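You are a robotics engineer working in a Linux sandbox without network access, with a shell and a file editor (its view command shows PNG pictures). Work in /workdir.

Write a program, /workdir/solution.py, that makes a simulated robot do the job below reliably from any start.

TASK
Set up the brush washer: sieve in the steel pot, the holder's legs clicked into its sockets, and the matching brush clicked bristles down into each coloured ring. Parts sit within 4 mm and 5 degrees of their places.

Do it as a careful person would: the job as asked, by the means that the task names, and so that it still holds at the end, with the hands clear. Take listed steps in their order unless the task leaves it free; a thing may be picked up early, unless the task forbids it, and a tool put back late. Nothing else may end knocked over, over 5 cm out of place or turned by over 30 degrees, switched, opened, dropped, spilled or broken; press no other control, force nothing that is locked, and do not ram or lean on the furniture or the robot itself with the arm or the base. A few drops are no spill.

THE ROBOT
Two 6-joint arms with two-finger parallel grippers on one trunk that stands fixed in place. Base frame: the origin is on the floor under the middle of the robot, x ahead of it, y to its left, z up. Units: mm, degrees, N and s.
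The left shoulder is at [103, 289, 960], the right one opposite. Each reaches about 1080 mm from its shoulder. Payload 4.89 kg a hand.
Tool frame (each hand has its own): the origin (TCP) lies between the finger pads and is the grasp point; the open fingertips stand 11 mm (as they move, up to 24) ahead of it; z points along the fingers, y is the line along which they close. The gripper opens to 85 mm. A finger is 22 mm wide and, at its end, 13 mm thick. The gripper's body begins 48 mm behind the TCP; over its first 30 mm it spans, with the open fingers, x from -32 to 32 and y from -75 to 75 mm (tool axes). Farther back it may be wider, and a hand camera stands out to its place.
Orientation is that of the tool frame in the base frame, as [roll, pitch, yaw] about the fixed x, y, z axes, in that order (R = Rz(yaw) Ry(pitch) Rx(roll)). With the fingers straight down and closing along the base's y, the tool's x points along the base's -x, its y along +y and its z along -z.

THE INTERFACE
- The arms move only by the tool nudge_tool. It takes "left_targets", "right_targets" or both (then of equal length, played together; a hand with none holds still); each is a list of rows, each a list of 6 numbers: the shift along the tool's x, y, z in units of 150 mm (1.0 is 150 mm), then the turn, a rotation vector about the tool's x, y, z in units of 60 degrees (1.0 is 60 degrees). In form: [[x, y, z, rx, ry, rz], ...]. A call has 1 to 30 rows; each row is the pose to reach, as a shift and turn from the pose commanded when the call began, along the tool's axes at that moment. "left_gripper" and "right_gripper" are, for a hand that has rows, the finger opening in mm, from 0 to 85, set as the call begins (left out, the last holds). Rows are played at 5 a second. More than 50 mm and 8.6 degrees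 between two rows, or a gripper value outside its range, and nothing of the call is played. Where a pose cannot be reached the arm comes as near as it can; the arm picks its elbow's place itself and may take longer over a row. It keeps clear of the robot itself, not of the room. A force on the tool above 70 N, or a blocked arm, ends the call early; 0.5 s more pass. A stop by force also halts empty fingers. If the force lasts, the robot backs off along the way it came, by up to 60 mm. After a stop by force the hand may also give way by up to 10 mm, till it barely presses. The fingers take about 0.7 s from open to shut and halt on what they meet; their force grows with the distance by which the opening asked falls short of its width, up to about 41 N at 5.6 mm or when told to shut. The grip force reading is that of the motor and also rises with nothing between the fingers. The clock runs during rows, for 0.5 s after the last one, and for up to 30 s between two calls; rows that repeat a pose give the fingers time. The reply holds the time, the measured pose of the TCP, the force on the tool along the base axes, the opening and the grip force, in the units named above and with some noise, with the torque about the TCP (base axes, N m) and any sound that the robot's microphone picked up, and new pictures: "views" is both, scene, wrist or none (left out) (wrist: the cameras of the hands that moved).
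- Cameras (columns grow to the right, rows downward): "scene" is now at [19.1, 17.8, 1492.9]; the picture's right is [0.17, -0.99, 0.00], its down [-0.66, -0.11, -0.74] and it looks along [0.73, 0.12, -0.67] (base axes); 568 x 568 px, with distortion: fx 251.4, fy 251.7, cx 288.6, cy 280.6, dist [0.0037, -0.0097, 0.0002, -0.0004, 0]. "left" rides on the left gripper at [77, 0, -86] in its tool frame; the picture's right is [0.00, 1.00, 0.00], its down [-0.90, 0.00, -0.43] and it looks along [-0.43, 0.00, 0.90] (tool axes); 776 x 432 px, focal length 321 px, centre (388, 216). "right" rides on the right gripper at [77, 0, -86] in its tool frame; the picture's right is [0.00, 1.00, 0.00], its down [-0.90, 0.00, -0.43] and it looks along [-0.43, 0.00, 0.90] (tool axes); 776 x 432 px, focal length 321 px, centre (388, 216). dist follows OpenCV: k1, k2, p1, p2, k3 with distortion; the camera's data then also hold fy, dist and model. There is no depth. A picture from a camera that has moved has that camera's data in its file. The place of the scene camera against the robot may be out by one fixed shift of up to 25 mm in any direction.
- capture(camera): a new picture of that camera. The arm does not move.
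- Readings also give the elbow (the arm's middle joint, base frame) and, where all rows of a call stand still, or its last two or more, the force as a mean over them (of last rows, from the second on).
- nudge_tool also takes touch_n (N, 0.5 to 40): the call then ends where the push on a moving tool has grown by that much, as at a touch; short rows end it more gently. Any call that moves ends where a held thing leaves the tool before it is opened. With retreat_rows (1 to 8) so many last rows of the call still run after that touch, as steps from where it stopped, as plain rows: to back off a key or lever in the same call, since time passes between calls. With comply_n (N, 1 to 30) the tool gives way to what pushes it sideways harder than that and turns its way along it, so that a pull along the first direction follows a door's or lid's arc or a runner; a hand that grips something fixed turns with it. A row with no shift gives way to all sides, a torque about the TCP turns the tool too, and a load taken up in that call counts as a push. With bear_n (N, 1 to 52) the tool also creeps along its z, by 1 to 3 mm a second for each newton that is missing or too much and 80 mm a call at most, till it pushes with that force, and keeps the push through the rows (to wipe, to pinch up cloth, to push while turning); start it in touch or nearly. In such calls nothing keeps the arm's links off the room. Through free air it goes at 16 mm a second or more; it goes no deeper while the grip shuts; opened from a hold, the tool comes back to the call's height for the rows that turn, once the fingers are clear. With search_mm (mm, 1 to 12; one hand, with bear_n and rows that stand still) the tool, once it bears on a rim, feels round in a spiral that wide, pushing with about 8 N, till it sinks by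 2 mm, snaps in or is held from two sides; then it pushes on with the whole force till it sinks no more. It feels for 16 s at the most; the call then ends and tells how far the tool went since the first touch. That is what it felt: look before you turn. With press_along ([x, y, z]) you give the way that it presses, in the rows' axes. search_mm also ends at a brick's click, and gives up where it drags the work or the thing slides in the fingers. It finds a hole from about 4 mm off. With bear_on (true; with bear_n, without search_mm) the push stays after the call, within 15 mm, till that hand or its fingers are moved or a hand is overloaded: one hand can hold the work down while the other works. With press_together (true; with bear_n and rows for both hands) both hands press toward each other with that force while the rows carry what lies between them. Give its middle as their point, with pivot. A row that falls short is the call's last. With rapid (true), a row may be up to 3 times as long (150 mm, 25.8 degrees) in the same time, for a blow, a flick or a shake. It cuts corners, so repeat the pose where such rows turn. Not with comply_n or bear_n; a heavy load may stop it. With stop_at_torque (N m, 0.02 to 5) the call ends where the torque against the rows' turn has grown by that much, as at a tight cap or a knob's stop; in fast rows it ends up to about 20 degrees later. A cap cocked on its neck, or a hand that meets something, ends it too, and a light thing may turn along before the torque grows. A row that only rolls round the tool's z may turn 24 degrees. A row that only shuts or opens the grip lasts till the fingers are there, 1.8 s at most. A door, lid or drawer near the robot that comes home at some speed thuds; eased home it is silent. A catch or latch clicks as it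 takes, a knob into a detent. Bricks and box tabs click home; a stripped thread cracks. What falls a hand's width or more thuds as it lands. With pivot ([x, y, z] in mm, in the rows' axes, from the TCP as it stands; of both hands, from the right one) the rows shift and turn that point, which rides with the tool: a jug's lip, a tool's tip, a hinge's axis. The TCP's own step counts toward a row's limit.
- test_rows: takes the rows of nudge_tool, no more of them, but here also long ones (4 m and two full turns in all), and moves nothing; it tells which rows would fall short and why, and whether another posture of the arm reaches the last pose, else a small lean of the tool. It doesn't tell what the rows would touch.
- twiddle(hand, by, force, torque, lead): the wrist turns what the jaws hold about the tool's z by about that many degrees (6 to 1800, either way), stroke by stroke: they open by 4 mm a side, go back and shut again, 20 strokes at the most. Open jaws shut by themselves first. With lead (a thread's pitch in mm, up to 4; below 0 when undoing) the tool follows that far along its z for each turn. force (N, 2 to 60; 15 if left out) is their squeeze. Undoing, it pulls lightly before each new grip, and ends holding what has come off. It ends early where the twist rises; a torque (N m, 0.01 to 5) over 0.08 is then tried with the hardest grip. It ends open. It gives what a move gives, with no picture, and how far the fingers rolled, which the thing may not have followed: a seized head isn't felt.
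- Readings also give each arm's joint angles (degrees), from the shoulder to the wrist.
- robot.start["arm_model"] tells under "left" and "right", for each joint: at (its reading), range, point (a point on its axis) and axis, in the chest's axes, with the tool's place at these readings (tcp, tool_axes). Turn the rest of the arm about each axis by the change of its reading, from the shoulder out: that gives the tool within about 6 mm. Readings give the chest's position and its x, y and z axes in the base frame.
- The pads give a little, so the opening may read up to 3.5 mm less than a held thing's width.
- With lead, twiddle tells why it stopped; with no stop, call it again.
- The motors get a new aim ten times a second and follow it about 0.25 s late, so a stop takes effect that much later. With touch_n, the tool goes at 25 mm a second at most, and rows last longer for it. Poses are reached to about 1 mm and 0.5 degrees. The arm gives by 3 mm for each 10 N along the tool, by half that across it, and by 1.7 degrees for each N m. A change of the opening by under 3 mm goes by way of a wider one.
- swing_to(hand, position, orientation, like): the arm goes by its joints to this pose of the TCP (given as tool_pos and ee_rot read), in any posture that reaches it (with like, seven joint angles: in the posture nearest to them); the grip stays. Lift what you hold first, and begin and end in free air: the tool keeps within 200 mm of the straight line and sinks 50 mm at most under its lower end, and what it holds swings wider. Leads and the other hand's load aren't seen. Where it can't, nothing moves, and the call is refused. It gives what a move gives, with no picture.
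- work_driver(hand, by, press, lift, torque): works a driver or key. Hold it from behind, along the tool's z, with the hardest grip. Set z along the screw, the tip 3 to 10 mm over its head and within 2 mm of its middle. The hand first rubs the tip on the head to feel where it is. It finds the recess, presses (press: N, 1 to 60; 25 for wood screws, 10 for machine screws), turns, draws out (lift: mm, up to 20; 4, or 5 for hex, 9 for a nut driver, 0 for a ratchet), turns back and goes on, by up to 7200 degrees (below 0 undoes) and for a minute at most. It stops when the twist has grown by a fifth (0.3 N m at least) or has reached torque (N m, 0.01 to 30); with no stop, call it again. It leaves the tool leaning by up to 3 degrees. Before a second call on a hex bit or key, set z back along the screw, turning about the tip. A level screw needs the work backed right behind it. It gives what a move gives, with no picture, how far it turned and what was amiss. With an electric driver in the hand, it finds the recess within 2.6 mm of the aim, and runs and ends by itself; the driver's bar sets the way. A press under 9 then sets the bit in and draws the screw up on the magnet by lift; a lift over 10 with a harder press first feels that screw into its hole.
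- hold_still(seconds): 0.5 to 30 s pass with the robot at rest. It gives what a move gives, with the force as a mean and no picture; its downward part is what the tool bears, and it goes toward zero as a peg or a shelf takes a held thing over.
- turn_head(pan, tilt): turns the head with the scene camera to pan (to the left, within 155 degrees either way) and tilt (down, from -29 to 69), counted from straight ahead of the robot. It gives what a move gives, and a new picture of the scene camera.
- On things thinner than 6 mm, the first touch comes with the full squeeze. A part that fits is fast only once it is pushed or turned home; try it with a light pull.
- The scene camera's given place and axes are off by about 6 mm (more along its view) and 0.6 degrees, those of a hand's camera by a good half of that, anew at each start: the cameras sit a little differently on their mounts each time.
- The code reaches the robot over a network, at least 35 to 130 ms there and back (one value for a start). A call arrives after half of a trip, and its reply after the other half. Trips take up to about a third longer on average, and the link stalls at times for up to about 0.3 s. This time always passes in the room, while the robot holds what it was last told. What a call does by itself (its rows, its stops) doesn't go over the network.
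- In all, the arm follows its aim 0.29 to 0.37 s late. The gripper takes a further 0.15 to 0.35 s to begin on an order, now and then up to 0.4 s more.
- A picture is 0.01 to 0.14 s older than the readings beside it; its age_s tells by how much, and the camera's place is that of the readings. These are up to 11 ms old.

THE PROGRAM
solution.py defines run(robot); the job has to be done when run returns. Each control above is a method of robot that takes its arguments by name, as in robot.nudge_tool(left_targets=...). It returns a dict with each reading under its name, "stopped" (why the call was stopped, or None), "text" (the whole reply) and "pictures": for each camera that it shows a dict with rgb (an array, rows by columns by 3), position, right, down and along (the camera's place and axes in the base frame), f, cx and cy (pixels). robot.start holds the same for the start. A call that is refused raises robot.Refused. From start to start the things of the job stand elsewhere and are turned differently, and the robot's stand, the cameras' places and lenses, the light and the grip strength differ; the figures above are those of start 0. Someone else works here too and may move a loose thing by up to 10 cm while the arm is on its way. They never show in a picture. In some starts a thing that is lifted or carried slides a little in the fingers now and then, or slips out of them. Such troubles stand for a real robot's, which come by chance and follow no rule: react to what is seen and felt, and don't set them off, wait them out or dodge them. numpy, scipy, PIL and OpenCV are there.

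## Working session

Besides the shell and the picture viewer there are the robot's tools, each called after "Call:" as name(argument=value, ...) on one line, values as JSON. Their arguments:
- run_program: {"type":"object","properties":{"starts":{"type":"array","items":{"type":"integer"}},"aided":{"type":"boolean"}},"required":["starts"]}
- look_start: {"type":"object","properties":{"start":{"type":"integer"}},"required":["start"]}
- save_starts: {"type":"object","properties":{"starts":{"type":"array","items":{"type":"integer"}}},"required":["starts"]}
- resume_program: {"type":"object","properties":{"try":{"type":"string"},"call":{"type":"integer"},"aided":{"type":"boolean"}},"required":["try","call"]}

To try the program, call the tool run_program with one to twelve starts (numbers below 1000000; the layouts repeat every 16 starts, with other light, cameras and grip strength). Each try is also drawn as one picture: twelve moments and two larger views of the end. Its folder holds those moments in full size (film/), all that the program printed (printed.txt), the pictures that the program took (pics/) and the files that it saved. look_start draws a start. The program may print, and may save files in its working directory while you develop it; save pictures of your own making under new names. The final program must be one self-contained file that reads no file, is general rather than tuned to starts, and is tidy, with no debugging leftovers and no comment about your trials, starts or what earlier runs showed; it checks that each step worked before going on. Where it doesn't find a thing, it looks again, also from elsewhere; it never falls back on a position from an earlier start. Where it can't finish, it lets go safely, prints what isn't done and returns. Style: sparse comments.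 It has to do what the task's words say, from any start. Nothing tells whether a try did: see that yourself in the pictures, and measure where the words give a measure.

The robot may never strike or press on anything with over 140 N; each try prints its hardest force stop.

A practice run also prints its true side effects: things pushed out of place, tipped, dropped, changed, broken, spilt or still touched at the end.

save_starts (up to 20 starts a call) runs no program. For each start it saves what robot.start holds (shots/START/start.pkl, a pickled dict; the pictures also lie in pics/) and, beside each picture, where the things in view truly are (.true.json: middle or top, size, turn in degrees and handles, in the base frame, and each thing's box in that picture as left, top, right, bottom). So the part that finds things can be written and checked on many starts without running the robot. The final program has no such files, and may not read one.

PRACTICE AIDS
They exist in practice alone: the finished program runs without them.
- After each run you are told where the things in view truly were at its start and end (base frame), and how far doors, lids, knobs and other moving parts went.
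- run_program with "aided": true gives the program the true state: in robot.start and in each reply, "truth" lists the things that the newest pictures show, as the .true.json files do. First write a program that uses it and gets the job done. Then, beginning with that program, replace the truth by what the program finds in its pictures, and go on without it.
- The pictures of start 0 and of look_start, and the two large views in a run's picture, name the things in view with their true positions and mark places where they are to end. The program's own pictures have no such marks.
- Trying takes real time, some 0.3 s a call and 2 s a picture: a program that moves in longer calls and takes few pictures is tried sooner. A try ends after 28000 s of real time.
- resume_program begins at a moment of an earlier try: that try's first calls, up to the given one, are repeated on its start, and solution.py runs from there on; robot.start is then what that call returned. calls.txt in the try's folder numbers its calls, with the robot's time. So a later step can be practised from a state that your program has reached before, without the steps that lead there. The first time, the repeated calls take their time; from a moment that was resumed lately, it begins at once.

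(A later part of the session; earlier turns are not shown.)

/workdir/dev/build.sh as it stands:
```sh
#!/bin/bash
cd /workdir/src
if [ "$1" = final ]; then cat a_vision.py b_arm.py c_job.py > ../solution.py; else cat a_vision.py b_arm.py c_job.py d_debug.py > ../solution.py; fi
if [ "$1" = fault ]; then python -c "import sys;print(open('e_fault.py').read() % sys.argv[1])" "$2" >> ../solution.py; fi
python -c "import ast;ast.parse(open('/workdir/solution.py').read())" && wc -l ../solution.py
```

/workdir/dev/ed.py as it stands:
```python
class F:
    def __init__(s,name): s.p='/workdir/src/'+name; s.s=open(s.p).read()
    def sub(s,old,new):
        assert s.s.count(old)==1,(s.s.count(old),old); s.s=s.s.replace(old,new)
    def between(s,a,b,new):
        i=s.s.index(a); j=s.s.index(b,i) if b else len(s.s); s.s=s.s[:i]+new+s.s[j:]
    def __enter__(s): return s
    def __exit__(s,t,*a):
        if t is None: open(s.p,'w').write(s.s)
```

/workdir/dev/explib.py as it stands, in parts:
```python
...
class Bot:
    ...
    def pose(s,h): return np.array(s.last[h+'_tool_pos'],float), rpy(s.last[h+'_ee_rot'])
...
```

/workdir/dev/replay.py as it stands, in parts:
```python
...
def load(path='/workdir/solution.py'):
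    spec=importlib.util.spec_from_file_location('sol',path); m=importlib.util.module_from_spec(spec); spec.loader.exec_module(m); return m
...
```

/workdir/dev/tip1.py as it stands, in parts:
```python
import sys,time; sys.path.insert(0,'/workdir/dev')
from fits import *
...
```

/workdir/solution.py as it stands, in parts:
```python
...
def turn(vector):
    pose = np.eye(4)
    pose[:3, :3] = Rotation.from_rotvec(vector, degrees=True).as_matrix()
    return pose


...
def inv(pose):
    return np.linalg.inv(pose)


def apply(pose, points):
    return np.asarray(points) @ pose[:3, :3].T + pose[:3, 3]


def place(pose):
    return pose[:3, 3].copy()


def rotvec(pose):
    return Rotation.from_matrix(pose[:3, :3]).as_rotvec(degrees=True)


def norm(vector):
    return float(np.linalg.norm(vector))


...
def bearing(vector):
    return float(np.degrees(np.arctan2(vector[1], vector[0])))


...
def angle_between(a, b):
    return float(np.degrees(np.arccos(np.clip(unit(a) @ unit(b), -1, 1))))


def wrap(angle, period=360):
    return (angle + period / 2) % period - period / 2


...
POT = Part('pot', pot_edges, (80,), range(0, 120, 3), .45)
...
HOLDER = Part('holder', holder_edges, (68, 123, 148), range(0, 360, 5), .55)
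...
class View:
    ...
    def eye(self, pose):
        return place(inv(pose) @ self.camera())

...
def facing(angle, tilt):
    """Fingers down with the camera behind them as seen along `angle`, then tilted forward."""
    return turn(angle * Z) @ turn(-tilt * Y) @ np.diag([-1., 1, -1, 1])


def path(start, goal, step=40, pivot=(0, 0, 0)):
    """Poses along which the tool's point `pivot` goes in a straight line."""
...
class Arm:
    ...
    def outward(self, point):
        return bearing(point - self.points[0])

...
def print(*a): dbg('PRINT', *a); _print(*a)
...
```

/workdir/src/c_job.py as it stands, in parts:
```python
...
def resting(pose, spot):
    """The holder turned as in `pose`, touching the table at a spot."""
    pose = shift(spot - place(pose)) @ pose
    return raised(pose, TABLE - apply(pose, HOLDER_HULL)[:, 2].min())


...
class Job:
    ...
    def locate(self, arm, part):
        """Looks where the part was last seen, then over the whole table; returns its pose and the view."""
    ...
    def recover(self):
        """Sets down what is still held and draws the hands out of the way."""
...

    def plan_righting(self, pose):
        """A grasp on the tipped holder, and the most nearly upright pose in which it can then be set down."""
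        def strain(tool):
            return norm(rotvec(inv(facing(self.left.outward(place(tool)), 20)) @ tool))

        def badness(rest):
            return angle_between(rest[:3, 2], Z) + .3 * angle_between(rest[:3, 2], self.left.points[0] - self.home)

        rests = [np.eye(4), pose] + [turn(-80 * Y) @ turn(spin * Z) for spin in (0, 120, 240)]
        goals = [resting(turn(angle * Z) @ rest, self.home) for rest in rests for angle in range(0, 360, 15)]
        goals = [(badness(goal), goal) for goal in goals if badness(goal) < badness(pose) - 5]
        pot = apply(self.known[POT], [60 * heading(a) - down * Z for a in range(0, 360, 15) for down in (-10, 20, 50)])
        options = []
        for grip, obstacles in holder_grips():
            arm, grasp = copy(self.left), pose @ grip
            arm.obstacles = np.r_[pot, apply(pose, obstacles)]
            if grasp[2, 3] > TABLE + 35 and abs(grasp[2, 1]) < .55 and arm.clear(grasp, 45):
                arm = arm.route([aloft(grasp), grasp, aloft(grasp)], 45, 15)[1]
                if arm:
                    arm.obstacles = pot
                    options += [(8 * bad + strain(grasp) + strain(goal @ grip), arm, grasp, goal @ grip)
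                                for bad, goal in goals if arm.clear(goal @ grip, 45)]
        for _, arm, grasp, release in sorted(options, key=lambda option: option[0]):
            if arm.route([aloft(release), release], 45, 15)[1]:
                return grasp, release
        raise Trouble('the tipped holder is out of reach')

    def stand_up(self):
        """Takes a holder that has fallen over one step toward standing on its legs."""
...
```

```bash
cd /workdir && cut -c1-175 runs/014_start58/dbg.txt | head -110
```

```text
#1 t166 l fingers<look_closely<locate [822.4, 587.7, 1004.6] [ 180    0 -177] F [0.2, 0.6, -0.2] w 85.1  
#2 t170 l travel<look_at<look_closely [805.8, 214.2, 979.9] [-180    0  164] F [1.5, -0.1, 0.5] w 85.1  
#3 t171 l look_at<look_closely<locate [806.3, 212.4, 978.8] [-180    0  164] F [0.4, -0.5, -1.5] w 85.1  
#4 pic left look<look<look_at
   fit detect<locate<sieve pot n3 score 0.69 [823.3 211.6 879.1] yaw 83.0 xz 0.0 moved [ 0.7  0.4 -0.9] 1.0
   fit turn_to_sockets<detect<locate potS n40 score 0.69 [823.2 211.7 879.1] yaw 83.1 xz 0.0 moved [-0.1  0.1 -0.1] 0.2
   fit sieve sieve n1 score 0.45 [822.9 211.1 817.7] yaw 0.0 xz -0.0 moved [-0.  -0.6 -0.3] 0.0
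#5 t178 l travel<look_at<look_closely [808.0, 581.6, 970.9] [ 180    0 -168] F [0.5, -0.1, 0.5] w 85.1  
#6 t180 l look_at<look_closely<locate [806.8, 587.0, 966.8] [ 180    0 -168] F [0.1, -0.4, 0.5] w 85.1  
#7 pic left look<look<look_at
   fit detect<locate<holder holder n9 score 0.86 [875.8 560.6 868.4] yaw 113.3 xz -0.0 moved [-0.4  0.1  0.4] 1.7
#8 t186 l travel<look_at<look_closely [864.4, 557.4, 964.2] [-180    0 -170] F [0.8, -0.4, 0.2] w 85.1  
#9 t187 l look_at<look_closely<locate [865.1, 559.3, 967.5] [-180    0 -170] F [-0.2, 1.1, 0.1] w 85.1  
#10 pic left look<look<look_at
   fit detect<locate<holder holder n9 score 0.87 [876.1 560.7 868.2] yaw 113.3 xz 0.0 moved [-0.1  0.1  0.2] 1.7
#11 t194 l fingers<pick<bring_to_pot [865.1, 559.3, 967.4] [-180    0 -170] F [-0.7, -0.2, 0.6] w 44.9  
#12 t196 l travel<pick<bring_to_pot [877.0, 561.6, 966.1] [ 180    0 -126] F [-0.3, 0.1, 0.7] w 44.9  
#13 t197 l pick<bring_to_pot<holder [877.4, 561.0, 966.2] [ 180    0 -127] F [-0.7, -0.4, -0.1] w 44.9  
#14 pic left look<look<pick
   fit pick<bring_to_pot<holder holder n1 score 0.82 [876.3 560.8 868. ] yaw 113.3 xz 0.0 moved [ 0.1  0.  -0. ] 0.0
#15 t199 l travel<pick<bring_to_pot [876.2, 560.4, 946.8] [-180    0 -127] F [-1.1, -0.7, -0.3] w 44.9  
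#16 t202 l pick<bring_to_pot<holder [875.5, 560.0, 897.9] [-180    0 -126] F [0.6, 0.0, -0.3] w 44.9  
#17 t202 l settle<pick<bring_to_pot [875.5, 560.8, 896.1] [ 180    0 -127] F [0.2, -0.6, -0.5] w 44.9  
#18 t203 l settle<pick<bring_to_pot [876.2, 560.9, 895.1] [-180    0 -127] F [-0.6, 0.0, 0.7] w 44.9  
#19 pic left look<look<pick
   fit pick<bring_to_pot<holder holder n1 score 0.78 [876.4 560.9 867.5] yaw 113.4 xz 0.2 moved [ 0.   0.1 -0.5] 0.2
#20 t206 l fingers<pick<bring_to_pot [876.2, 561.1, 895.1] [-180    0 -127] F [-0.1, 0.1, 0.0] w 14.1  
#21 t208 l bring_to_pot<holder [877.8, 560.8, 1003.0] [-180    0 -127] F [0.5, 0.7, 0.1] w 0.0  
PRINT Trouble: the part slipped out of the fingers
#22 t210 l fingers<recover [877.7, 560.6, 1003.4] [-180    0 -127] F [0.1, -0.6, 0.6] w 32.0  
#23 t213 l fingers<look_closely<locate [877.7, 560.7, 1003.4] [-180    0 -127] F [-0.4, 0.1, -0.3] w 85.1  
#24 t216 l travel<look_at<look_closely [866.3, 559.6, 968.9] [ 180    0 -170] F [0.0, 0.4, 0.2] w 85.1  
#25 t216 l look_at<look_closely<locate [865.9, 558.1, 966.7] [ 180    0 -170] F [0.5, 0.2, -0.6] w 85.1  
#26 pic left look<look<look_at
   fit detect<locate<holder holder n9 score 0.85 [860.2 580.9 867.8] yaw 118.6 xz -0.0 moved [ 0.4  0.3 -0.2] 1.4
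#27 t222 l travel<look_at<look_closely [849.7, 578.4, 966.1] [-180    0 -168] F [0.9, 0.3, -0.9] w 85.1  
#28 t222 l look_at<look_closely<locate [849.3, 578.8, 966.9] [ 180    0 -169] F [-0.8, 0.5, 0.0] w 85.1  
#29 pic left look<look<look_at
   fit detect<locate<holder holder n9 score 0.88 [860.2 580.7 867.9] yaw 118.6 xz 0.0 moved [ 0.1 -0.1 -0.1] 1.4
#30 t230 l fingers<pick<bring_to_pot [849.3, 578.8, 966.9] [ 180    0 -169] F [0.7, -0.2, -0.1] w 45.4  
#31 t232 l travel<pick<bring_to_pot [858.9, 581.0, 966.8] [-180    0 -121] F [-0.1, -0.4, -0.4] w 45.4  
#32 t232 l pick<bring_to_pot<holder [858.8, 581.1, 964.6] [-180    0 -122] F [0.3, 0.0, -0.1] w 45.4  
#33 pic left look<look<pick
   fit pick<bring_to_pot<holder holder n1 score 0.81 [860.  580.9 868.2] yaw 118.6 xz 0.0 moved [-0.1  0.1  0.2] 0.0
#34 t234 l travel<pick<bring_to_pot [860.1, 580.5, 945.8] [ 180    0 -122] F [-0.2, 0.2, 0.2] w 45.4  
#35 t237 l pick<bring_to_pot<holder [860.4, 580.9, 900.0] [ 180    0 -121] F [-0.3, 0.2, 0.1] w 45.4  
#36 t238 l settle<pick<bring_to_pot [860.5, 581.0, 895.9] [-180    0 -122] F [-0.2, 0.2, 0.5] w 45.4  
#37 pic left look<look<pick
   fit pick<bring_to_pot<holder holder n1 score 0.77 [860.4 581.  867.6] yaw 118.6 xz 0.1 moved [ 0.3  0.1 -0.7] 0.1
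#38 t241 l fingers<pick<bring_to_pot [860.5, 581.0, 896.0] [-180    0 -121] F [0.8, -0.4, 0.1] w 14.0  
#39 t242 l bring_to_pot<holder [861.7, 580.9, 1004.8] [-180    0 -122] F [-0.2, -0.3, -1.0] w 14.0  
#40 t245 l travel<carry<bring_to_pot [773.3, 320.2, 1001.4] [ 180    0 -157] F [-0.4, 1.1, -0.5] w 0.0 thud 
PRINT Trouble: the part slipped out of the fingers
#41 t247 l fingers<recover [773.1, 320.0, 1000.8] [ 180    0 -157] F [0.7, -0.4, -0.7] w 32.2  
#42 t250 l fingers<look_closely<locate [773.1, 320.0, 1000.8] [ 180    0 -157] F [-0.4, 0.0, 0.1] w 85.3  
#43 t252 l travel<look_at<look_closely [849.6, 579.4, 970.8] [-180    0 -168] F [-0.7, -0.1, 1.3] w 85.3  
#44 t253 l look_at<look_closely<locate [849.5, 579.1, 966.6] [ 180    0 -169] F [0.0, -0.3, -0.8] w 85.3  
#45 pic left look<look<look_at
   fit detect<locate<holder holder n9 score 0.81 [806.5 449.6 867.5] yaw 97.3 xz -0.0 moved [ 0.4 -0.4 -0.5] 2.3
#46 t260 l travel<look_at<look_closely [797.2, 450.7, 968.0] [ 180    0 -177] F [-0.1, 0.5, 0.1] w 85.3  
#47 t261 l look_at<look_closely<locate [795.7, 449.3, 966.8] [-180    0 -178] F [0.4, 0.2, 0.3] w 85.3  
#48 pic left look<look<look_at
   fit detect<locate<holder holder n9 score 0.86 [806.1 449.  868.1] yaw 97.4 xz 0.0 moved [-0.3  0.2  0.1] 2.4
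#49 t268 l fingers<pick<bring_to_pot [795.7, 449.3, 966.8] [-180    0 -178] F [-0.2, 0.5, 0.4] w 45.3  
#50 t270 l travel<pick<bring_to_pot [805.5, 448.2, 964.7] [-180    0 -142] F [0.2, 0.3, 0.0] w 45.3  
#51 t271 l pick<bring_to_pot<holder [806.3, 448.7, 965.1] [-180    0 -143] F [0.1, 0.0, -0.7] w 45.3  
#52 pic left look<look<pick
   fit pick<bring_to_pot<holder holder n1 score 0.79 [806.2 449.1 868.2] yaw 97.4 xz 0.0 moved [-0.   0.1  0.2] 0.0
#53 t273 l travel<pick<bring_to_pot [807.9, 448.9, 945.6] [ 180    0 -143] F [0.1, 0.0, 0.1] w 45.3  
#54 t275 l pick<bring_to_pot<holder [803.3, 450.4, 899.0] [-180    0 -143] F [-0.6, -0.3, -0.3] w 45.3  
#55 t276 l settle<pick<bring_to_pot [806.0, 449.1, 896.0] [-180    0 -143] F [0.0, -0.5, 0.7] w 45.3  
#56 pic left look<look<pick
   fit pick<bring_to_pot<holder holder n1 score 0.72 [806.1 449.1 867.6] yaw 97.4 xz 0.1 moved [-0.   0.  -0.6] 0.1
#57 t279 l fingers<pick<bring_to_pot [805.7, 449.1, 895.7] [-180    0 -143] F [0.3, -0.2, 0.3] w 14.0  
#58 t281 l bring_to_pot<holder [808.2, 448.6, 1004.4] [-180    0 -143] F [0.5, 0.4, -1.3] w 14.0  
#59 t282 l travel<carry<bring_to_pot [775.0, 321.6, 1004.3] [ 180    0 -157] F [0.6, 0.4, -1.7] w 14.0  
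#60 t283 l bring_to_pot<holder [775.0, 321.7, 1004.3] [ 180    0 -157] F [-0.1, -0.5, -0.5] w 14.0  
#61 pic left look<look<bring_to_pot
   fit track<bring_to_pot<holder pot n1 score 0.61 [822.8 212.2 880. ] yaw 82.6 xz 0.0 moved [-0.1  0.5 -0. ] 0.5
   fit measure_upright<bring_to_pot<holder holder n1 score 0.67 [774.6 321.4 976.2] yaw 83.3 xz 0.3 moved [-0.6 -0.6 -0.6] 0.1
#62 t285 l travel<carry<bring_to_pot [822.1, 213.0, 1005.2] [ 180    0 -158] F [-0.2, 0.0, -1.1] w 14.0  
#63 t287 l bring_to_pot<holder [823.2, 212.4, 983.3] [-180    0 -157] F [1.0, -0.5, -0.5] w 14.0  
#64 pic left look<look<bring_to_pot
   fit measure_upright<bring_to_pot<holder holder n1 score 0.65 [823.1 212.  955.4] yaw 82.8 xz -0.0 moved [0.2 0.1 0.2] 0.2
#65 t290 l press_home<bring_to_pot<holder [822.4, 212.2, 959.1] [-180    0 -157] F [0.1, -0.1, -0.4] w 14.0  
#66 t291 l press_home<bring_to_pot<holder [822.9, 211.5, 957.2] [ 180    0 -157] F [0.3, 2.4, -0.9] w 14.0  
#67 t292 l press_home<bring_to_pot<holder [822.7, 211.6, 953.9] [-180    0 -157] F [0.1, 0.8, -1.5] w 14.0  
#68 t293 l press_home<bring_to_pot<holder [822.6, 210.9, 951.8] [ 180    0 -157] F [1.1, 1.9, 0.1] w 14.0  
#69 t294 l press_home<bring_to_pot<holder [823.3, 211.9, 951.8] [-180    0 -157] F [-2.3, 0.5, 3.4] w 14.0  
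#70 t295 l press_home<bring_to_pot<holder [823.4, 211.7, 951.8] [ 180    0 -157] F [-2.5, 3.1, 7.8] w 14.0  
#71 t296 l press_home<bring_to_pot<holder [823.2, 211.8, 951.7] [ 180    0 -157] F [-0.8, 1.5, 13.4] w 14.0  
#72 t297 l press_home<bring_to_pot<holder [822.8, 212.1, 950.6] [-180    0 -157] F [-0.5, 3.4, 16.6] w 14.0 snap 
#73 t298 l release<bring_to_pot<holder [822.8, 212.0, 950.6] [-180    0 -157] F [0.2, 3.8, 7.9] w 14.0  
#74 t301 l fingers<release<bring_to_pot [822.8, 212.1, 950.6] [-180    0 -157] F [-0.4, 0.4, 0.6] w 45.2  
#75 t302 l release<bring_to_pot<holder [822.6, 211.9, 961.3] [-180    0 -157] F [0.1, -0.1, 0.7] w 45.2  
#76 t304 l release<bring_to_pot<holder [823.9, 212.4, 1036.4] [-180    0 -157] F [0.6, 0.0, 0.5] w 45.2  
#77 t307 l fingers<look_closely<locate [823.8, 212.3, 1036.6] [-180    0 -157] F [-0.4, -0.2, 0.3] w 85.3  
#78 t309 l travel<look_at<look_closely [811.1, 215.3, 1022.3] [-180    0  165] F [-0.1, -0.2, -0.8] w 85.3  
#79 t310 l look_at<look_closely<locate [812.2, 214.4, 1022.3] [-180    0  165] F [0.3, -0.6, -0.4] w 85.3  
#80 pic left look<look<look_at
   fit detect<locate<holder holder n9 score 0.86 [822.7 211.5 923.3] yaw 82.7 xz 0.0 moved [-35.2   0.4  55.3] 2.7
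   fit turn_to_sockets<legs_in_sockets<holder potS n40 score 0.46 [822.9 211.5 880. ] yaw 83.0 xz 0.0 moved [ 0.   0.1 -0. ] 83.0
#81 t317 r travel<park [600.5, -299.7, 1129.1] [-180   15 -180] F [0.6, 0.2, 0.2] w 85.2  
#82 t320 l travel<park [600.9, 518.3, 1128.6] [ 180   15 -180] F [-0.1, 0.4, -0.6] w 85.3  
PRINT The brush washer is set up.
```

View /workdir/runs/014_start58/film.png

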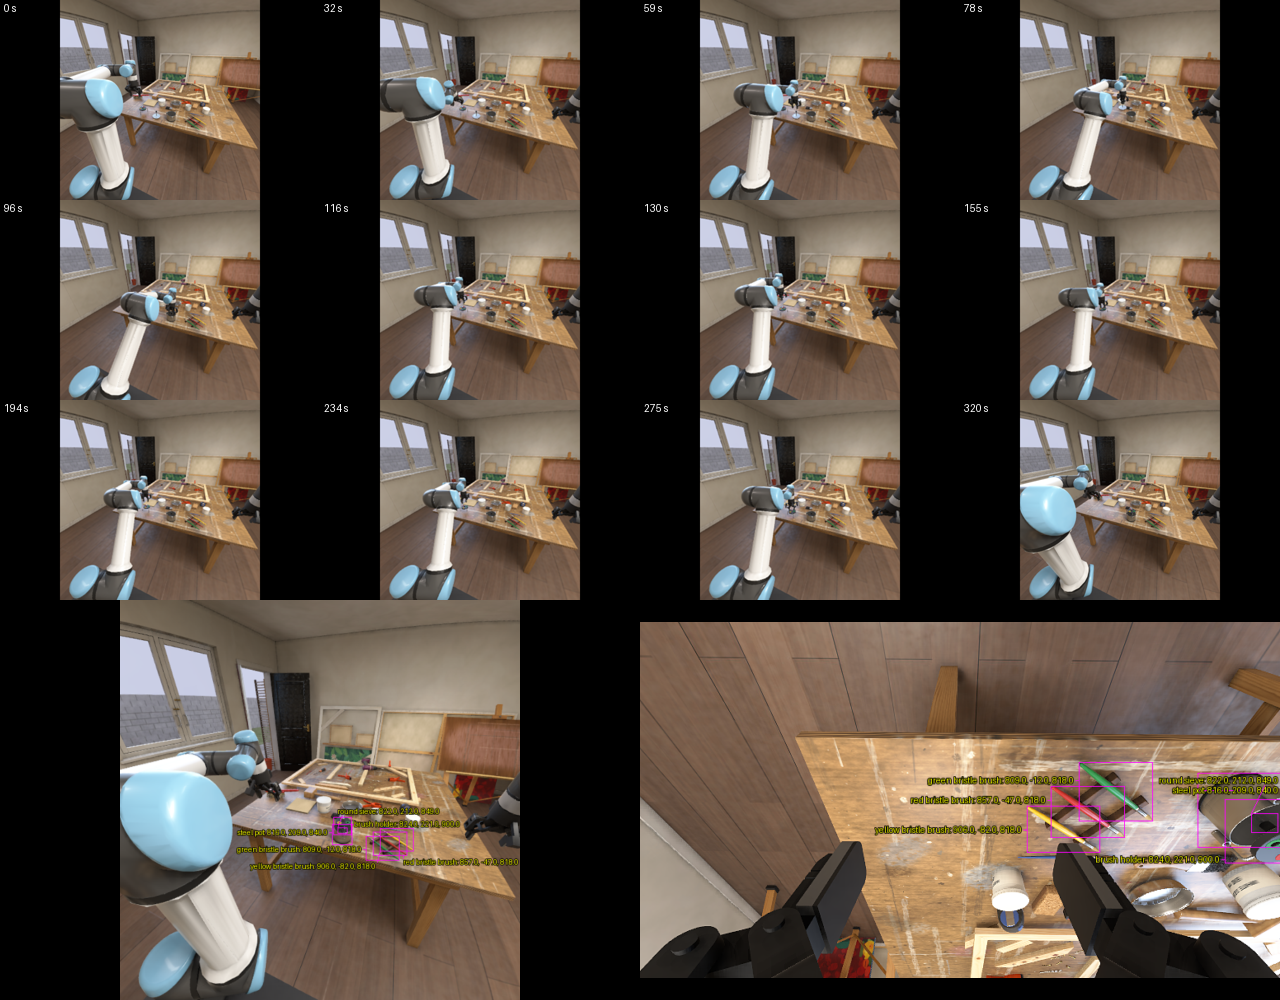

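```bash
cd /workdir && cat > /tmp/e5.py <<'EOF'
import sys; sys.path.insert(0,'/workdir/dev')
from ed import F
with F('c_job.py') as f:
    f.between('    def plan_righting(self, pose):','        pot = apply(self.known[POT]','''    def better_rests(self, pose):
        """Poses to set the holder down in, each with how far it still is from upright, knob toward the robot."""
        def remaining(rest):
            return angle_between(rest[:3, 2], Z) + .3 * angle_between(rest[:3, 2], self.left.points[0] - self.home)

        rests = [np.eye(4), pose] + [turn(-80 * Y) @ turn(spin * Z) for spin in (0, 120, 240)]
        goals = [resting(turn(angle * Z) @ rest, self.home) for rest in rests for angle in range(0, 360, 15)]
        return [(remaining(goal), goal) for goal in goals if remaining(goal) < remaining(pose) - 5]

    def plan_righting(self, pose):
        """Where the left hand can take the tipped holder, and where it then lets go."""
        def strain(tool):
            return norm(rotvec(inv(facing(self.left.outward(place(tool)), 20)) @ tool))

        goals = self.better_rests(pose)
''')
    f.sub("8 * bad + strain","8 * remaining + strain"); f.sub("for bad, goal in goals","for remaining, goal in goals")
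EOF
python /tmp/e5.py; cat > dev/tail_tip.py <<'EOF'

# ---- practice only: lays the holder upside down first ----
def _sieve(self):
    self.locate(self.left, POT)
    rng = np.random.default_rng(int(self.left.robot.start['pictures']['scene']['rgb'].sum()))
    az = rng.uniform(-180, 180); spot = self.home + (rng.uniform(-30, 70), rng.uniform(-120, 30), 0)
    real = self.better_rests
    def rests(pose):
        tilt = angle_between(pose[:3, 2], Z)
        out = [(20 + abs(wrap(a - az)) / 10, resting(turn(a * Z) @ turn(-80 * Y) @ turn(s * Z), self.home)) for a in range(0, 360, 15) for s in (0, 120, 240)] if tilt < 40 else []
        return out + [(abs(wrap(a - az)) / 10, resting(turn(a * Z) @ turn(-151 * Y) @ turn(s * Z), spot)) for a in range(0, 360, 15) for s in (60, 180, 300)]
    self.better_rests = rests
    for _ in range(3):
        if self.known[HOLDER][2, 2] < -.5: break
        try: self.stand_up()
        except Trouble as t: print('setup', t); self.recover()
    self.better_rests = real
    print('LAID', place(self.known[HOLDER]), self.known[HOLDER][:3, 2], 'wanted az', round(az))
    return True
Job.sieve = _sieve
Job.prepare_brushes = lambda self: True
Job.brush = lambda self, colour: True
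_plan = Job.plan_righting
def _plan_righting(self, pose):
    g, r = _plan(self, pose); grip = inv(pose) @ g; goal = r @ inv(grip)
    el = lambda T: f'{np.degrees(np.arcsin(-T[2,2])):.0f}@{bearing(T[:3,2]):.0f}'
    st = lambda p: f'{place(p).round().astype(int).tolist()} tilt {angle_between(p[:3, 2], Z):.0f} az {bearing(-p[:3, 2]):.0f}'
    print('STEP', st(pose), 'knob' if np.hypot(*grip[:2, 3]) < 20 else 'leg', el(g), '->', el(r), st(goal))
    return g, r
Job.plan_righting = _plan_righting
EOF
dev/build.sh && cat dev/tail_tip.py >> solution.py
```

```text
1173 ../solution.py
```

Call:
run_program(starts=[0,3,6,10], aided=true)

```text
start 0: the program ran to its end; ended at 488 s after 165 calls; force stops 0; side effects: none; picture: runs/015_start0/film.png
truly, at the start (base frame, mm): steel pot middle [903.0, 192.0, 840.0], turned 0.0 degrees; round sieve middle [900.0, 369.0, 845.0], turned 80.0 degrees; brush holder middle [805.0, 571.0, 844.0], turned 164.0 degrees; red bristle brush middle [838.0, -41.0, 818.0], turned 176.0 degrees; yellow bristle brush middle [897.0, -45.0, 818.0], turned 176.0 degrees; green bristle brush middle [778.0, -37.0, 818.0], turned 176.0 degrees; brush rest middle [838.0, -27.0, 809.0], turned -94.0 degrees
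truly, at the end (base frame, mm): steel pot middle [904.0, 192.0, 840.0], turned 0.0 degrees; round sieve middle [900.0, 369.0, 845.0], turned 80.0 degrees; brush holder middle [896.0, 181.0, 900.0], turned 120.0 degrees; red bristle brush middle [838.0, -41.0, 818.0], turned 176.0 degrees; yellow bristle brush middle [897.0, -45.0, 818.0], turned 176.0 degrees; green bristle brush middle [778.0, -37.0, 818.0], turned 176.0 degrees
truly, parts that move: orange clamp lever turns from 2 (shut) to 48 (open) degrees: 1.5 at the start, 1.5 to 1.5 on the way, 1.5 at the end
STEP [808, 580, 868] tilt 0 az 42 knob 50@34 -> 38@-43 [808, 580, 844] tilt 80 az -75
STEP [808, 578, 845] tilt 78 az -75 leg 25@91 -> 46@38 [780, 586, 825] tilt 151 az -75
LAID [779.7 585.7 825.1] [-0.1  0.5 -0.9] wanted az -75
STEP [770, 585, 821] tilt 150 az -106 leg 33@-61 -> 27@107 [808, 580, 844] tilt 80 az 0
STEP [811, 581, 845] tilt 78 az 0 leg 31@-8 -> 70@140 [808, 580, 868] tilt 0 az 115
The brush washer is set up.
calls 166 cpu 200

start 3: the program ran to its end; ended at 420 s after 129 calls; force stops 0; side effects: none; picture: runs/015_start3/film.png
truly, at the start (base frame, mm): steel pot middle [755.0, 112.0, 840.0], turned -154.0 degrees; round sieve middle [731.0, 297.0, 845.0], turned -111.0 degrees; brush holder middle [751.0, 445.0, 844.0], turned -95.0 degrees; red bristle brush middle [729.0, -128.0, 818.0], turned 171.0 degrees; yellow bristle brush middle [788.0, -137.0, 818.0], turned 171.0 degrees; green bristle brush middle [670.0, -119.0, 818.0], turned 171.0 degrees; brush rest middle [731.0, -115.0, 809.0], turned -99.0 degrees
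truly, at the end (base frame, mm): steel pot middle [755.0, 112.0, 840.0], turned -154.0 degrees; round sieve middle [731.0, 297.0, 845.0], turned -111.0 degrees; brush holder middle [745.0, 448.0, 844.0], turned -90.0 degrees; red bristle brush middle [729.0, -128.0, 818.0], turned 171.0 degrees; yellow bristle brush middle [788.0, -137.0, 818.0], turned 171.0 degrees; green bristle brush middle [670.0, -119.0, 818.0], turned 171.0 degrees; brush rest middle [731.0, -115.0, 809.0], turned -99.0 degrees
truly, parts that move: orange clamp lever turns from 2 (shut) to 48 (open) degrees: 1.5 at the start, 1.5 to 1.5 on the way, 1.5 at the end
STEP [742, 446, 868] tilt 0 az -122 knob 50@15 -> 38@-58 [742, 446, 844] tilt 80 az -90
STEP [742, 445, 846] tilt 78 az -90 leg 25@76 -> 46@23 [745, 417, 825] tilt 151 az -90
LAID [745.3 416.6 825.1] [ 0.   0.5 -0.9] wanted az -85
STEP [738, 418, 822] tilt 150 az -128 leg 37@-97 -> 45@116 [742, 446, 844] tilt 80 az 0
STEP [739, 443, 846] tilt 78 az 2 leg 32@2 -> 70@180 [742, 446, 868] tilt 0 az 13
Trouble: the left hand cannot get a view
Trouble: the left hand cannot get a view
Trouble: the left hand cannot get a view
Trouble: the left hand cannot get a view
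Trouble: the left hand cannot get a view
Trouble: the left hand cannot get a view
Not done: the holder is not clicked in; the yellow brush is not clicked into its ring; the green brush is not clicked into its ring; the red brush is not clicked into its ring
calls 130 cpu 185

start 6: the program ran to its end; ended at 762 s after 230 calls; force stops 0; side effects: none; picture: runs/015_start6/film.png
truly, at the start (base frame, mm): steel pot middle [886.0, 212.0, 840.0], turned -90.0 degrees; round sieve middle [847.0, 387.0, 845.0], turned -21.0 degrees; brush holder middle [830.0, 529.0, 844.0], turned -1.0 degrees; red bristle brush middle [853.0, -20.0, 818.0], turned 177.0 degrees; yellow bristle brush middle [913.0, -23.0, 818.0], turned 177.0 degrees; green bristle brush middle [794.0, -17.0, 818.0], turned 177.0 degrees
truly, at the end (base frame, mm): steel pot middle [886.0, 212.0, 840.0], turned -90.0 degrees; round sieve middle [846.0, 385.0, 845.0], turned -22.0 degrees; brush holder middle [875.0, 220.0, 900.0], turned 30.0 degrees; red bristle brush middle [853.0, -20.0, 818.0], turned 177.0 degrees; yellow bristle brush middle [913.0, -23.0, 818.0], turned 177.0 degrees; green bristle brush middle [794.0, -17.0, 818.0], turned 177.0 degrees
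truly, parts that move: orange clamp lever turns from 2 (shut) to 48 (open) degrees: 1.5 at the start, 1.5 to 1.5 on the way, 1.5 at the end
STEP [831, 519, 867] tilt 0 az 102 knob 70@10 -> 29@-82 [830, 519, 844] tilt 80 az -90
STEP [831, 517, 845] tilt 77 az -90 leg 24@74 -> 46@38 [856, 493, 825] tilt 151 az -75
LAID [855.9 493.  825.1] [-0.1  0.5 -0.9] wanted az -85
STEP [842, 498, 821] tilt 150 az -158 leg 32@-63 -> 35@93 [830, 519, 844] tilt 80 az -45
STEP [830, 518, 846] tilt 78 az -45 leg 31@-53 -> 70@125 [830, 519, 868] tilt 0 az -125
Trouble: the part slipped out of the fingers
STEP [847, 502, 822] tilt 149 az 81 leg 21@78 -> 51@-86 [830, 519, 844] tilt 80 az -0
STEP [837, 517, 846] tilt 78 az 3 knob 52@3 -> 50@120 [830, 519, 868] tilt 0 az -89
The brush washer is set up.
calls 231 cpu 390

start 10: the program ran to its end; ended at 536 s after 191 calls; force stops 0; side effects: none; picture: runs/015_start10/film.png
truly, at the start (base frame, mm): steel pot middle [816.0, 209.0, 840.0], turned 113.0 degrees; round sieve middle [800.0, 390.0, 845.0], turned 2.0 degrees; brush holder middle [825.0, 596.0, 844.0], turned -28.0 degrees; red bristle brush middle [857.0, -47.0, 818.0], turned 144.0 degrees; yellow bristle brush middle [906.0, -82.0, 818.0], turned 144.0 degrees; green bristle brush middle [809.0, -12.0, 818.0], turned 144.0 degrees
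truly, at the end (base frame, mm): steel pot middle [816.0, 209.0, 840.0], turned 113.0 degrees; round sieve middle [800.0, 390.0, 845.0], turned 2.0 degrees; brush holder middle [814.0, 208.0, 900.0], turned 113.0 degrees; red bristle brush middle [857.0, -47.0, 818.0], turned 144.0 degrees; yellow bristle brush middle [906.0, -82.0, 818.0], turned 144.0 degrees; green bristle brush middle [809.0, -12.0, 818.0], turned 144.0 degrees
STEP [821, 588, 868] tilt 0 az 95 knob 50@-98 -> 47@-34 [821, 588, 844] tilt 80 az -15
STEP [821, 587, 846] tilt 78 az -15 leg 70@79 -> 12@-55 [864, 616, 825] tilt 151 az -15
LAID [863.6 616.  825.1] [-0.5  0.1 -0.9] wanted az -29
STEP [866, 621, 822] tilt 149 az 1 leg 21@-2 -> 51@-71 [821, 588, 844] tilt 80 az 15
STEP [822, 592, 846] tilt 78 az 15 leg 31@23 -> 70@-110 [821, 588, 868] tilt 0 az 20
Trouble: the holder has moved
The brush washer is set up.
calls 192 cpu 225
```

```bash
cd /workdir && tail -28 runs/015_start3/dbg.txt | cut -c1-170 | head -22; python - <<'EOF'
import pickle
log=pickle.load(open('runs/015_start3/log.pkl','rb'))
for n,k,r in log[-12:]: print(n, r.get('left_joint angles'))
EOF
grep -h "tipped" runs/015_start*/dbg.txt | grep -v PRINT | grep "stand_up<\|stand_up t\|n16" | grep -v "detect_tipped.*n[3-9][0-9] " | awk '{print $2,$5,$7}' | sort | tr '\n' ';' | cut -c1-3000; grep -h "fingers<stand_up" runs/015_start*/dbg.txt | grep -o "w [0-9.]*" | tr '\n' ' '
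```

```text
#111 t368 l look_at<stand_up<holder [704.2, 470.7, 964.0] [-180   10  142] F [-1.0, -0.6, -0.6] w 84.9  
#112 pic left look<look<look_at
#113 t371 l travel<look_at<stand_up [704.2, 414.9, 965.0] [-180   10 -138] F [0.0, -0.1, -0.3] w 84.9  
#114 t372 l look_at<stand_up<holder [705.5, 413.7, 965.2] [ 180   10 -138] F [-0.1, 0.6, 0.5] w 84.9  
#115 pic left look<look<look_at
   fit stand_up<holder tipped holder n1 score 0.71 [738.5 443.3 846.1] yaw 98.4 xz -29.4 moved [-0.1 -0.1  0. ] 0.1
PRINT STEP [739, 443, 846] tilt 78 az 2 leg 32@2 -> 70@180 [742, 446, 868] tilt 0 az 13
#116 t381 l fingers<stand_up<holder [705.5, 413.8, 965.1] [ 180   10 -138] F [0.5, 0.1, 1.0] w 44.7  
#117 t384 l travel<stand_up<holder [784.1, 444.8, 1019.6] [-180   58 -178] F [-0.1, -0.2, 0.1] w 44.7  
#118 t389 l stand_up<holder [785.2, 443.9, 901.6] [-180   58 -178] F [-0.4, 0.1, -0.6] w 44.7  
#119 t392 l fingers<stand_up<holder [785.2, 444.0, 901.6] [-180   58 -178] F [0.3, -0.8, 0.1] w 4.7  
#120 t393 l travel<carry<stand_up [783.5, 443.6, 1020.0] [-180   58 -178] F [0.1, -0.2, -1.6] w 4.7  
#121 t396 l travel<carry<stand_up [807.5, 446.9, 1021.0] [-180  -20 -180] F [-0.4, -0.1, -0.8] w 4.7  
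#122 t403 l stand_up<holder [806.4, 447.0, 870.4] [-180  -20  180] F [0.4, -0.7, -1.0] w 4.7  
#123 t406 l stand_up<holder [806.5, 446.1, 838.4] [ 180  -20 -180] F [0.0, -0.1, -0.5] w 4.7  stopped in row 9 (left hand): the force on the tool changed 
#124 t408 l fingers<stand_up<holder [806.3, 446.0, 838.7] [ 180  -20 -180] F [-0.2, 0.4, -0.2] w 44.6  
#125 t410 l stand_up<holder [821.8, 443.8, 884.9] [ 180  -20 -180] F [0.1, 0.5, -0.8] w 44.6  
#126 t412 l stand_up<holder [824.7, 446.3, 1020.3] [ 180  -20 -180] F [-0.5, 0.0, 0.0] w 44.6  
#127 t414 l fingers<look_closely<locate [824.3, 446.4, 1020.5] [ 180  -20 -180] F [0.1, 0.0, -0.6] w 84.8  
PRINT Trouble: the left hand cannot get a view
PRINT Trouble: the left hand cannot get a view
PRINT Trouble: the left hand cannot get a view
nudge_tool [-17.0, 38.6, 0.0, 113.6, 209.3, 76.8, -8.1]
nudge_tool [-17.0, 38.6, 0.0, 113.6, 209.4, 76.7, -8.1]
nudge_tool [-17.0, 24.4, 0.0, 111.9, 193.5, 76.8, -8.1]
nudge_tool [-11.2, 52.9, 0.0, 27.4, 60.7, 93.6, -10.1]
nudge_tool [-11.2, 53.3, 0.0, 48.8, 82.5, 93.7, -10.6]
nudge_tool [-11.0, 54.9, 0.0, 50.6, 85.6, 94.2, -10.2]
nudge_tool [-11.0, 54.9, 0.0, 50.5, 85.6, 94.2, -10.2]
nudge_tool [-10.6, 56.0, 0.0, 41.5, 77.6, 94.1, -9.8]
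nudge_tool [-10.7, 59.5, 0.0, 14.8, 54.5, 94.1, -10.0]
nudge_tool [-10.8, 59.6, 0.0, 14.7, 54.4, 94.1, -9.9]
nudge_tool [-10.8, 59.6, 0.0, 14.7, 54.4, 94.1, -9.9]
nudge_tool [-27.9, -2.3, 0.0, 98.9, 109.6, 82.7, -27.1]
detect_tipped<detect<locate n16 0.51;detect_tipped<detect<locate n16 0.60;detect_tipped<detect<locate n16 0.70;detect_tipped<detect<locate n16 0.70;detect_tipped<detect<locate n16 0.73;detect_tipped<detect<locate n16 0.74;detect_tipped<detect<locate n16 0.74;detect_tipped<detect<locate n16 0.74;detect_tipped<detect<locate n16 0.76;detect_tipped<detect<locate n16 0.77;detect_tipped<detect<locate n16 0.78;detect_tipped<detect<locate n16 0.80;detect_tipped<detect<locate n16 0.80;detect_tipped<detect<locate n16 0.80;detect_tipped<detect<locate n16 0.81;detect_tipped<detect<locate n16 0.81;detect_tipped<detect<locate n16 0.81;detect_tipped<detect<locate n16 0.84;detect_tipped<detect<locate n16 0.86;stand_up<_sieve n1 0.49;stand_up<_sieve n1 0.66;stand_up<_sieve n1 0.66;stand_up<_sieve n1 0.68;stand_up<_sieve n1 0.69;stand_up<_sieve n1 0.73;stand_up<_sieve n1 0.75;stand_up<_sieve n1 0.76;stand_up<holder n1 0.55;stand_up<holder n1 0.61;stand_up<holder n1 0.65;stand_up<holder n1 0.67;stand_up<holder n1 0.67;stand_up<holder n1 0.69;stand_up<holder n1 0.69;stand_up<holder n1 0.70;stand_up<holder n1 0.70;stand_up<holder n1 0.71;
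w 45.2 w 14.0 w 44.8 w 44.8 w 5.1 w 44.9 w 44.9 w 4.8 w 45.0 w 44.8 w 4.8 w 44.8 w 45.1 w 14.0 w 45.1 w 44.7 w 4.5 w 44.7 w 44.9 w 4.9 w 44.9 w 44.7 w 4.5 w 44.8 w 45.1 w 13.9 w 44.7 w 44.7 w 4.7 w 44.9 w 44.7 w 4.7 w 45.0 w 44.7 w 4.7 w 44.6 w 45.3 w 13.6 w 45.2 w 45.2 w 4.9 w 44.8 w 44.8 w 4.6 w 44.8 w 44.6 w 4.9 w 44.8 w 4.7 w 44.7 w 44.8 w 13.5 w 45.2 
```

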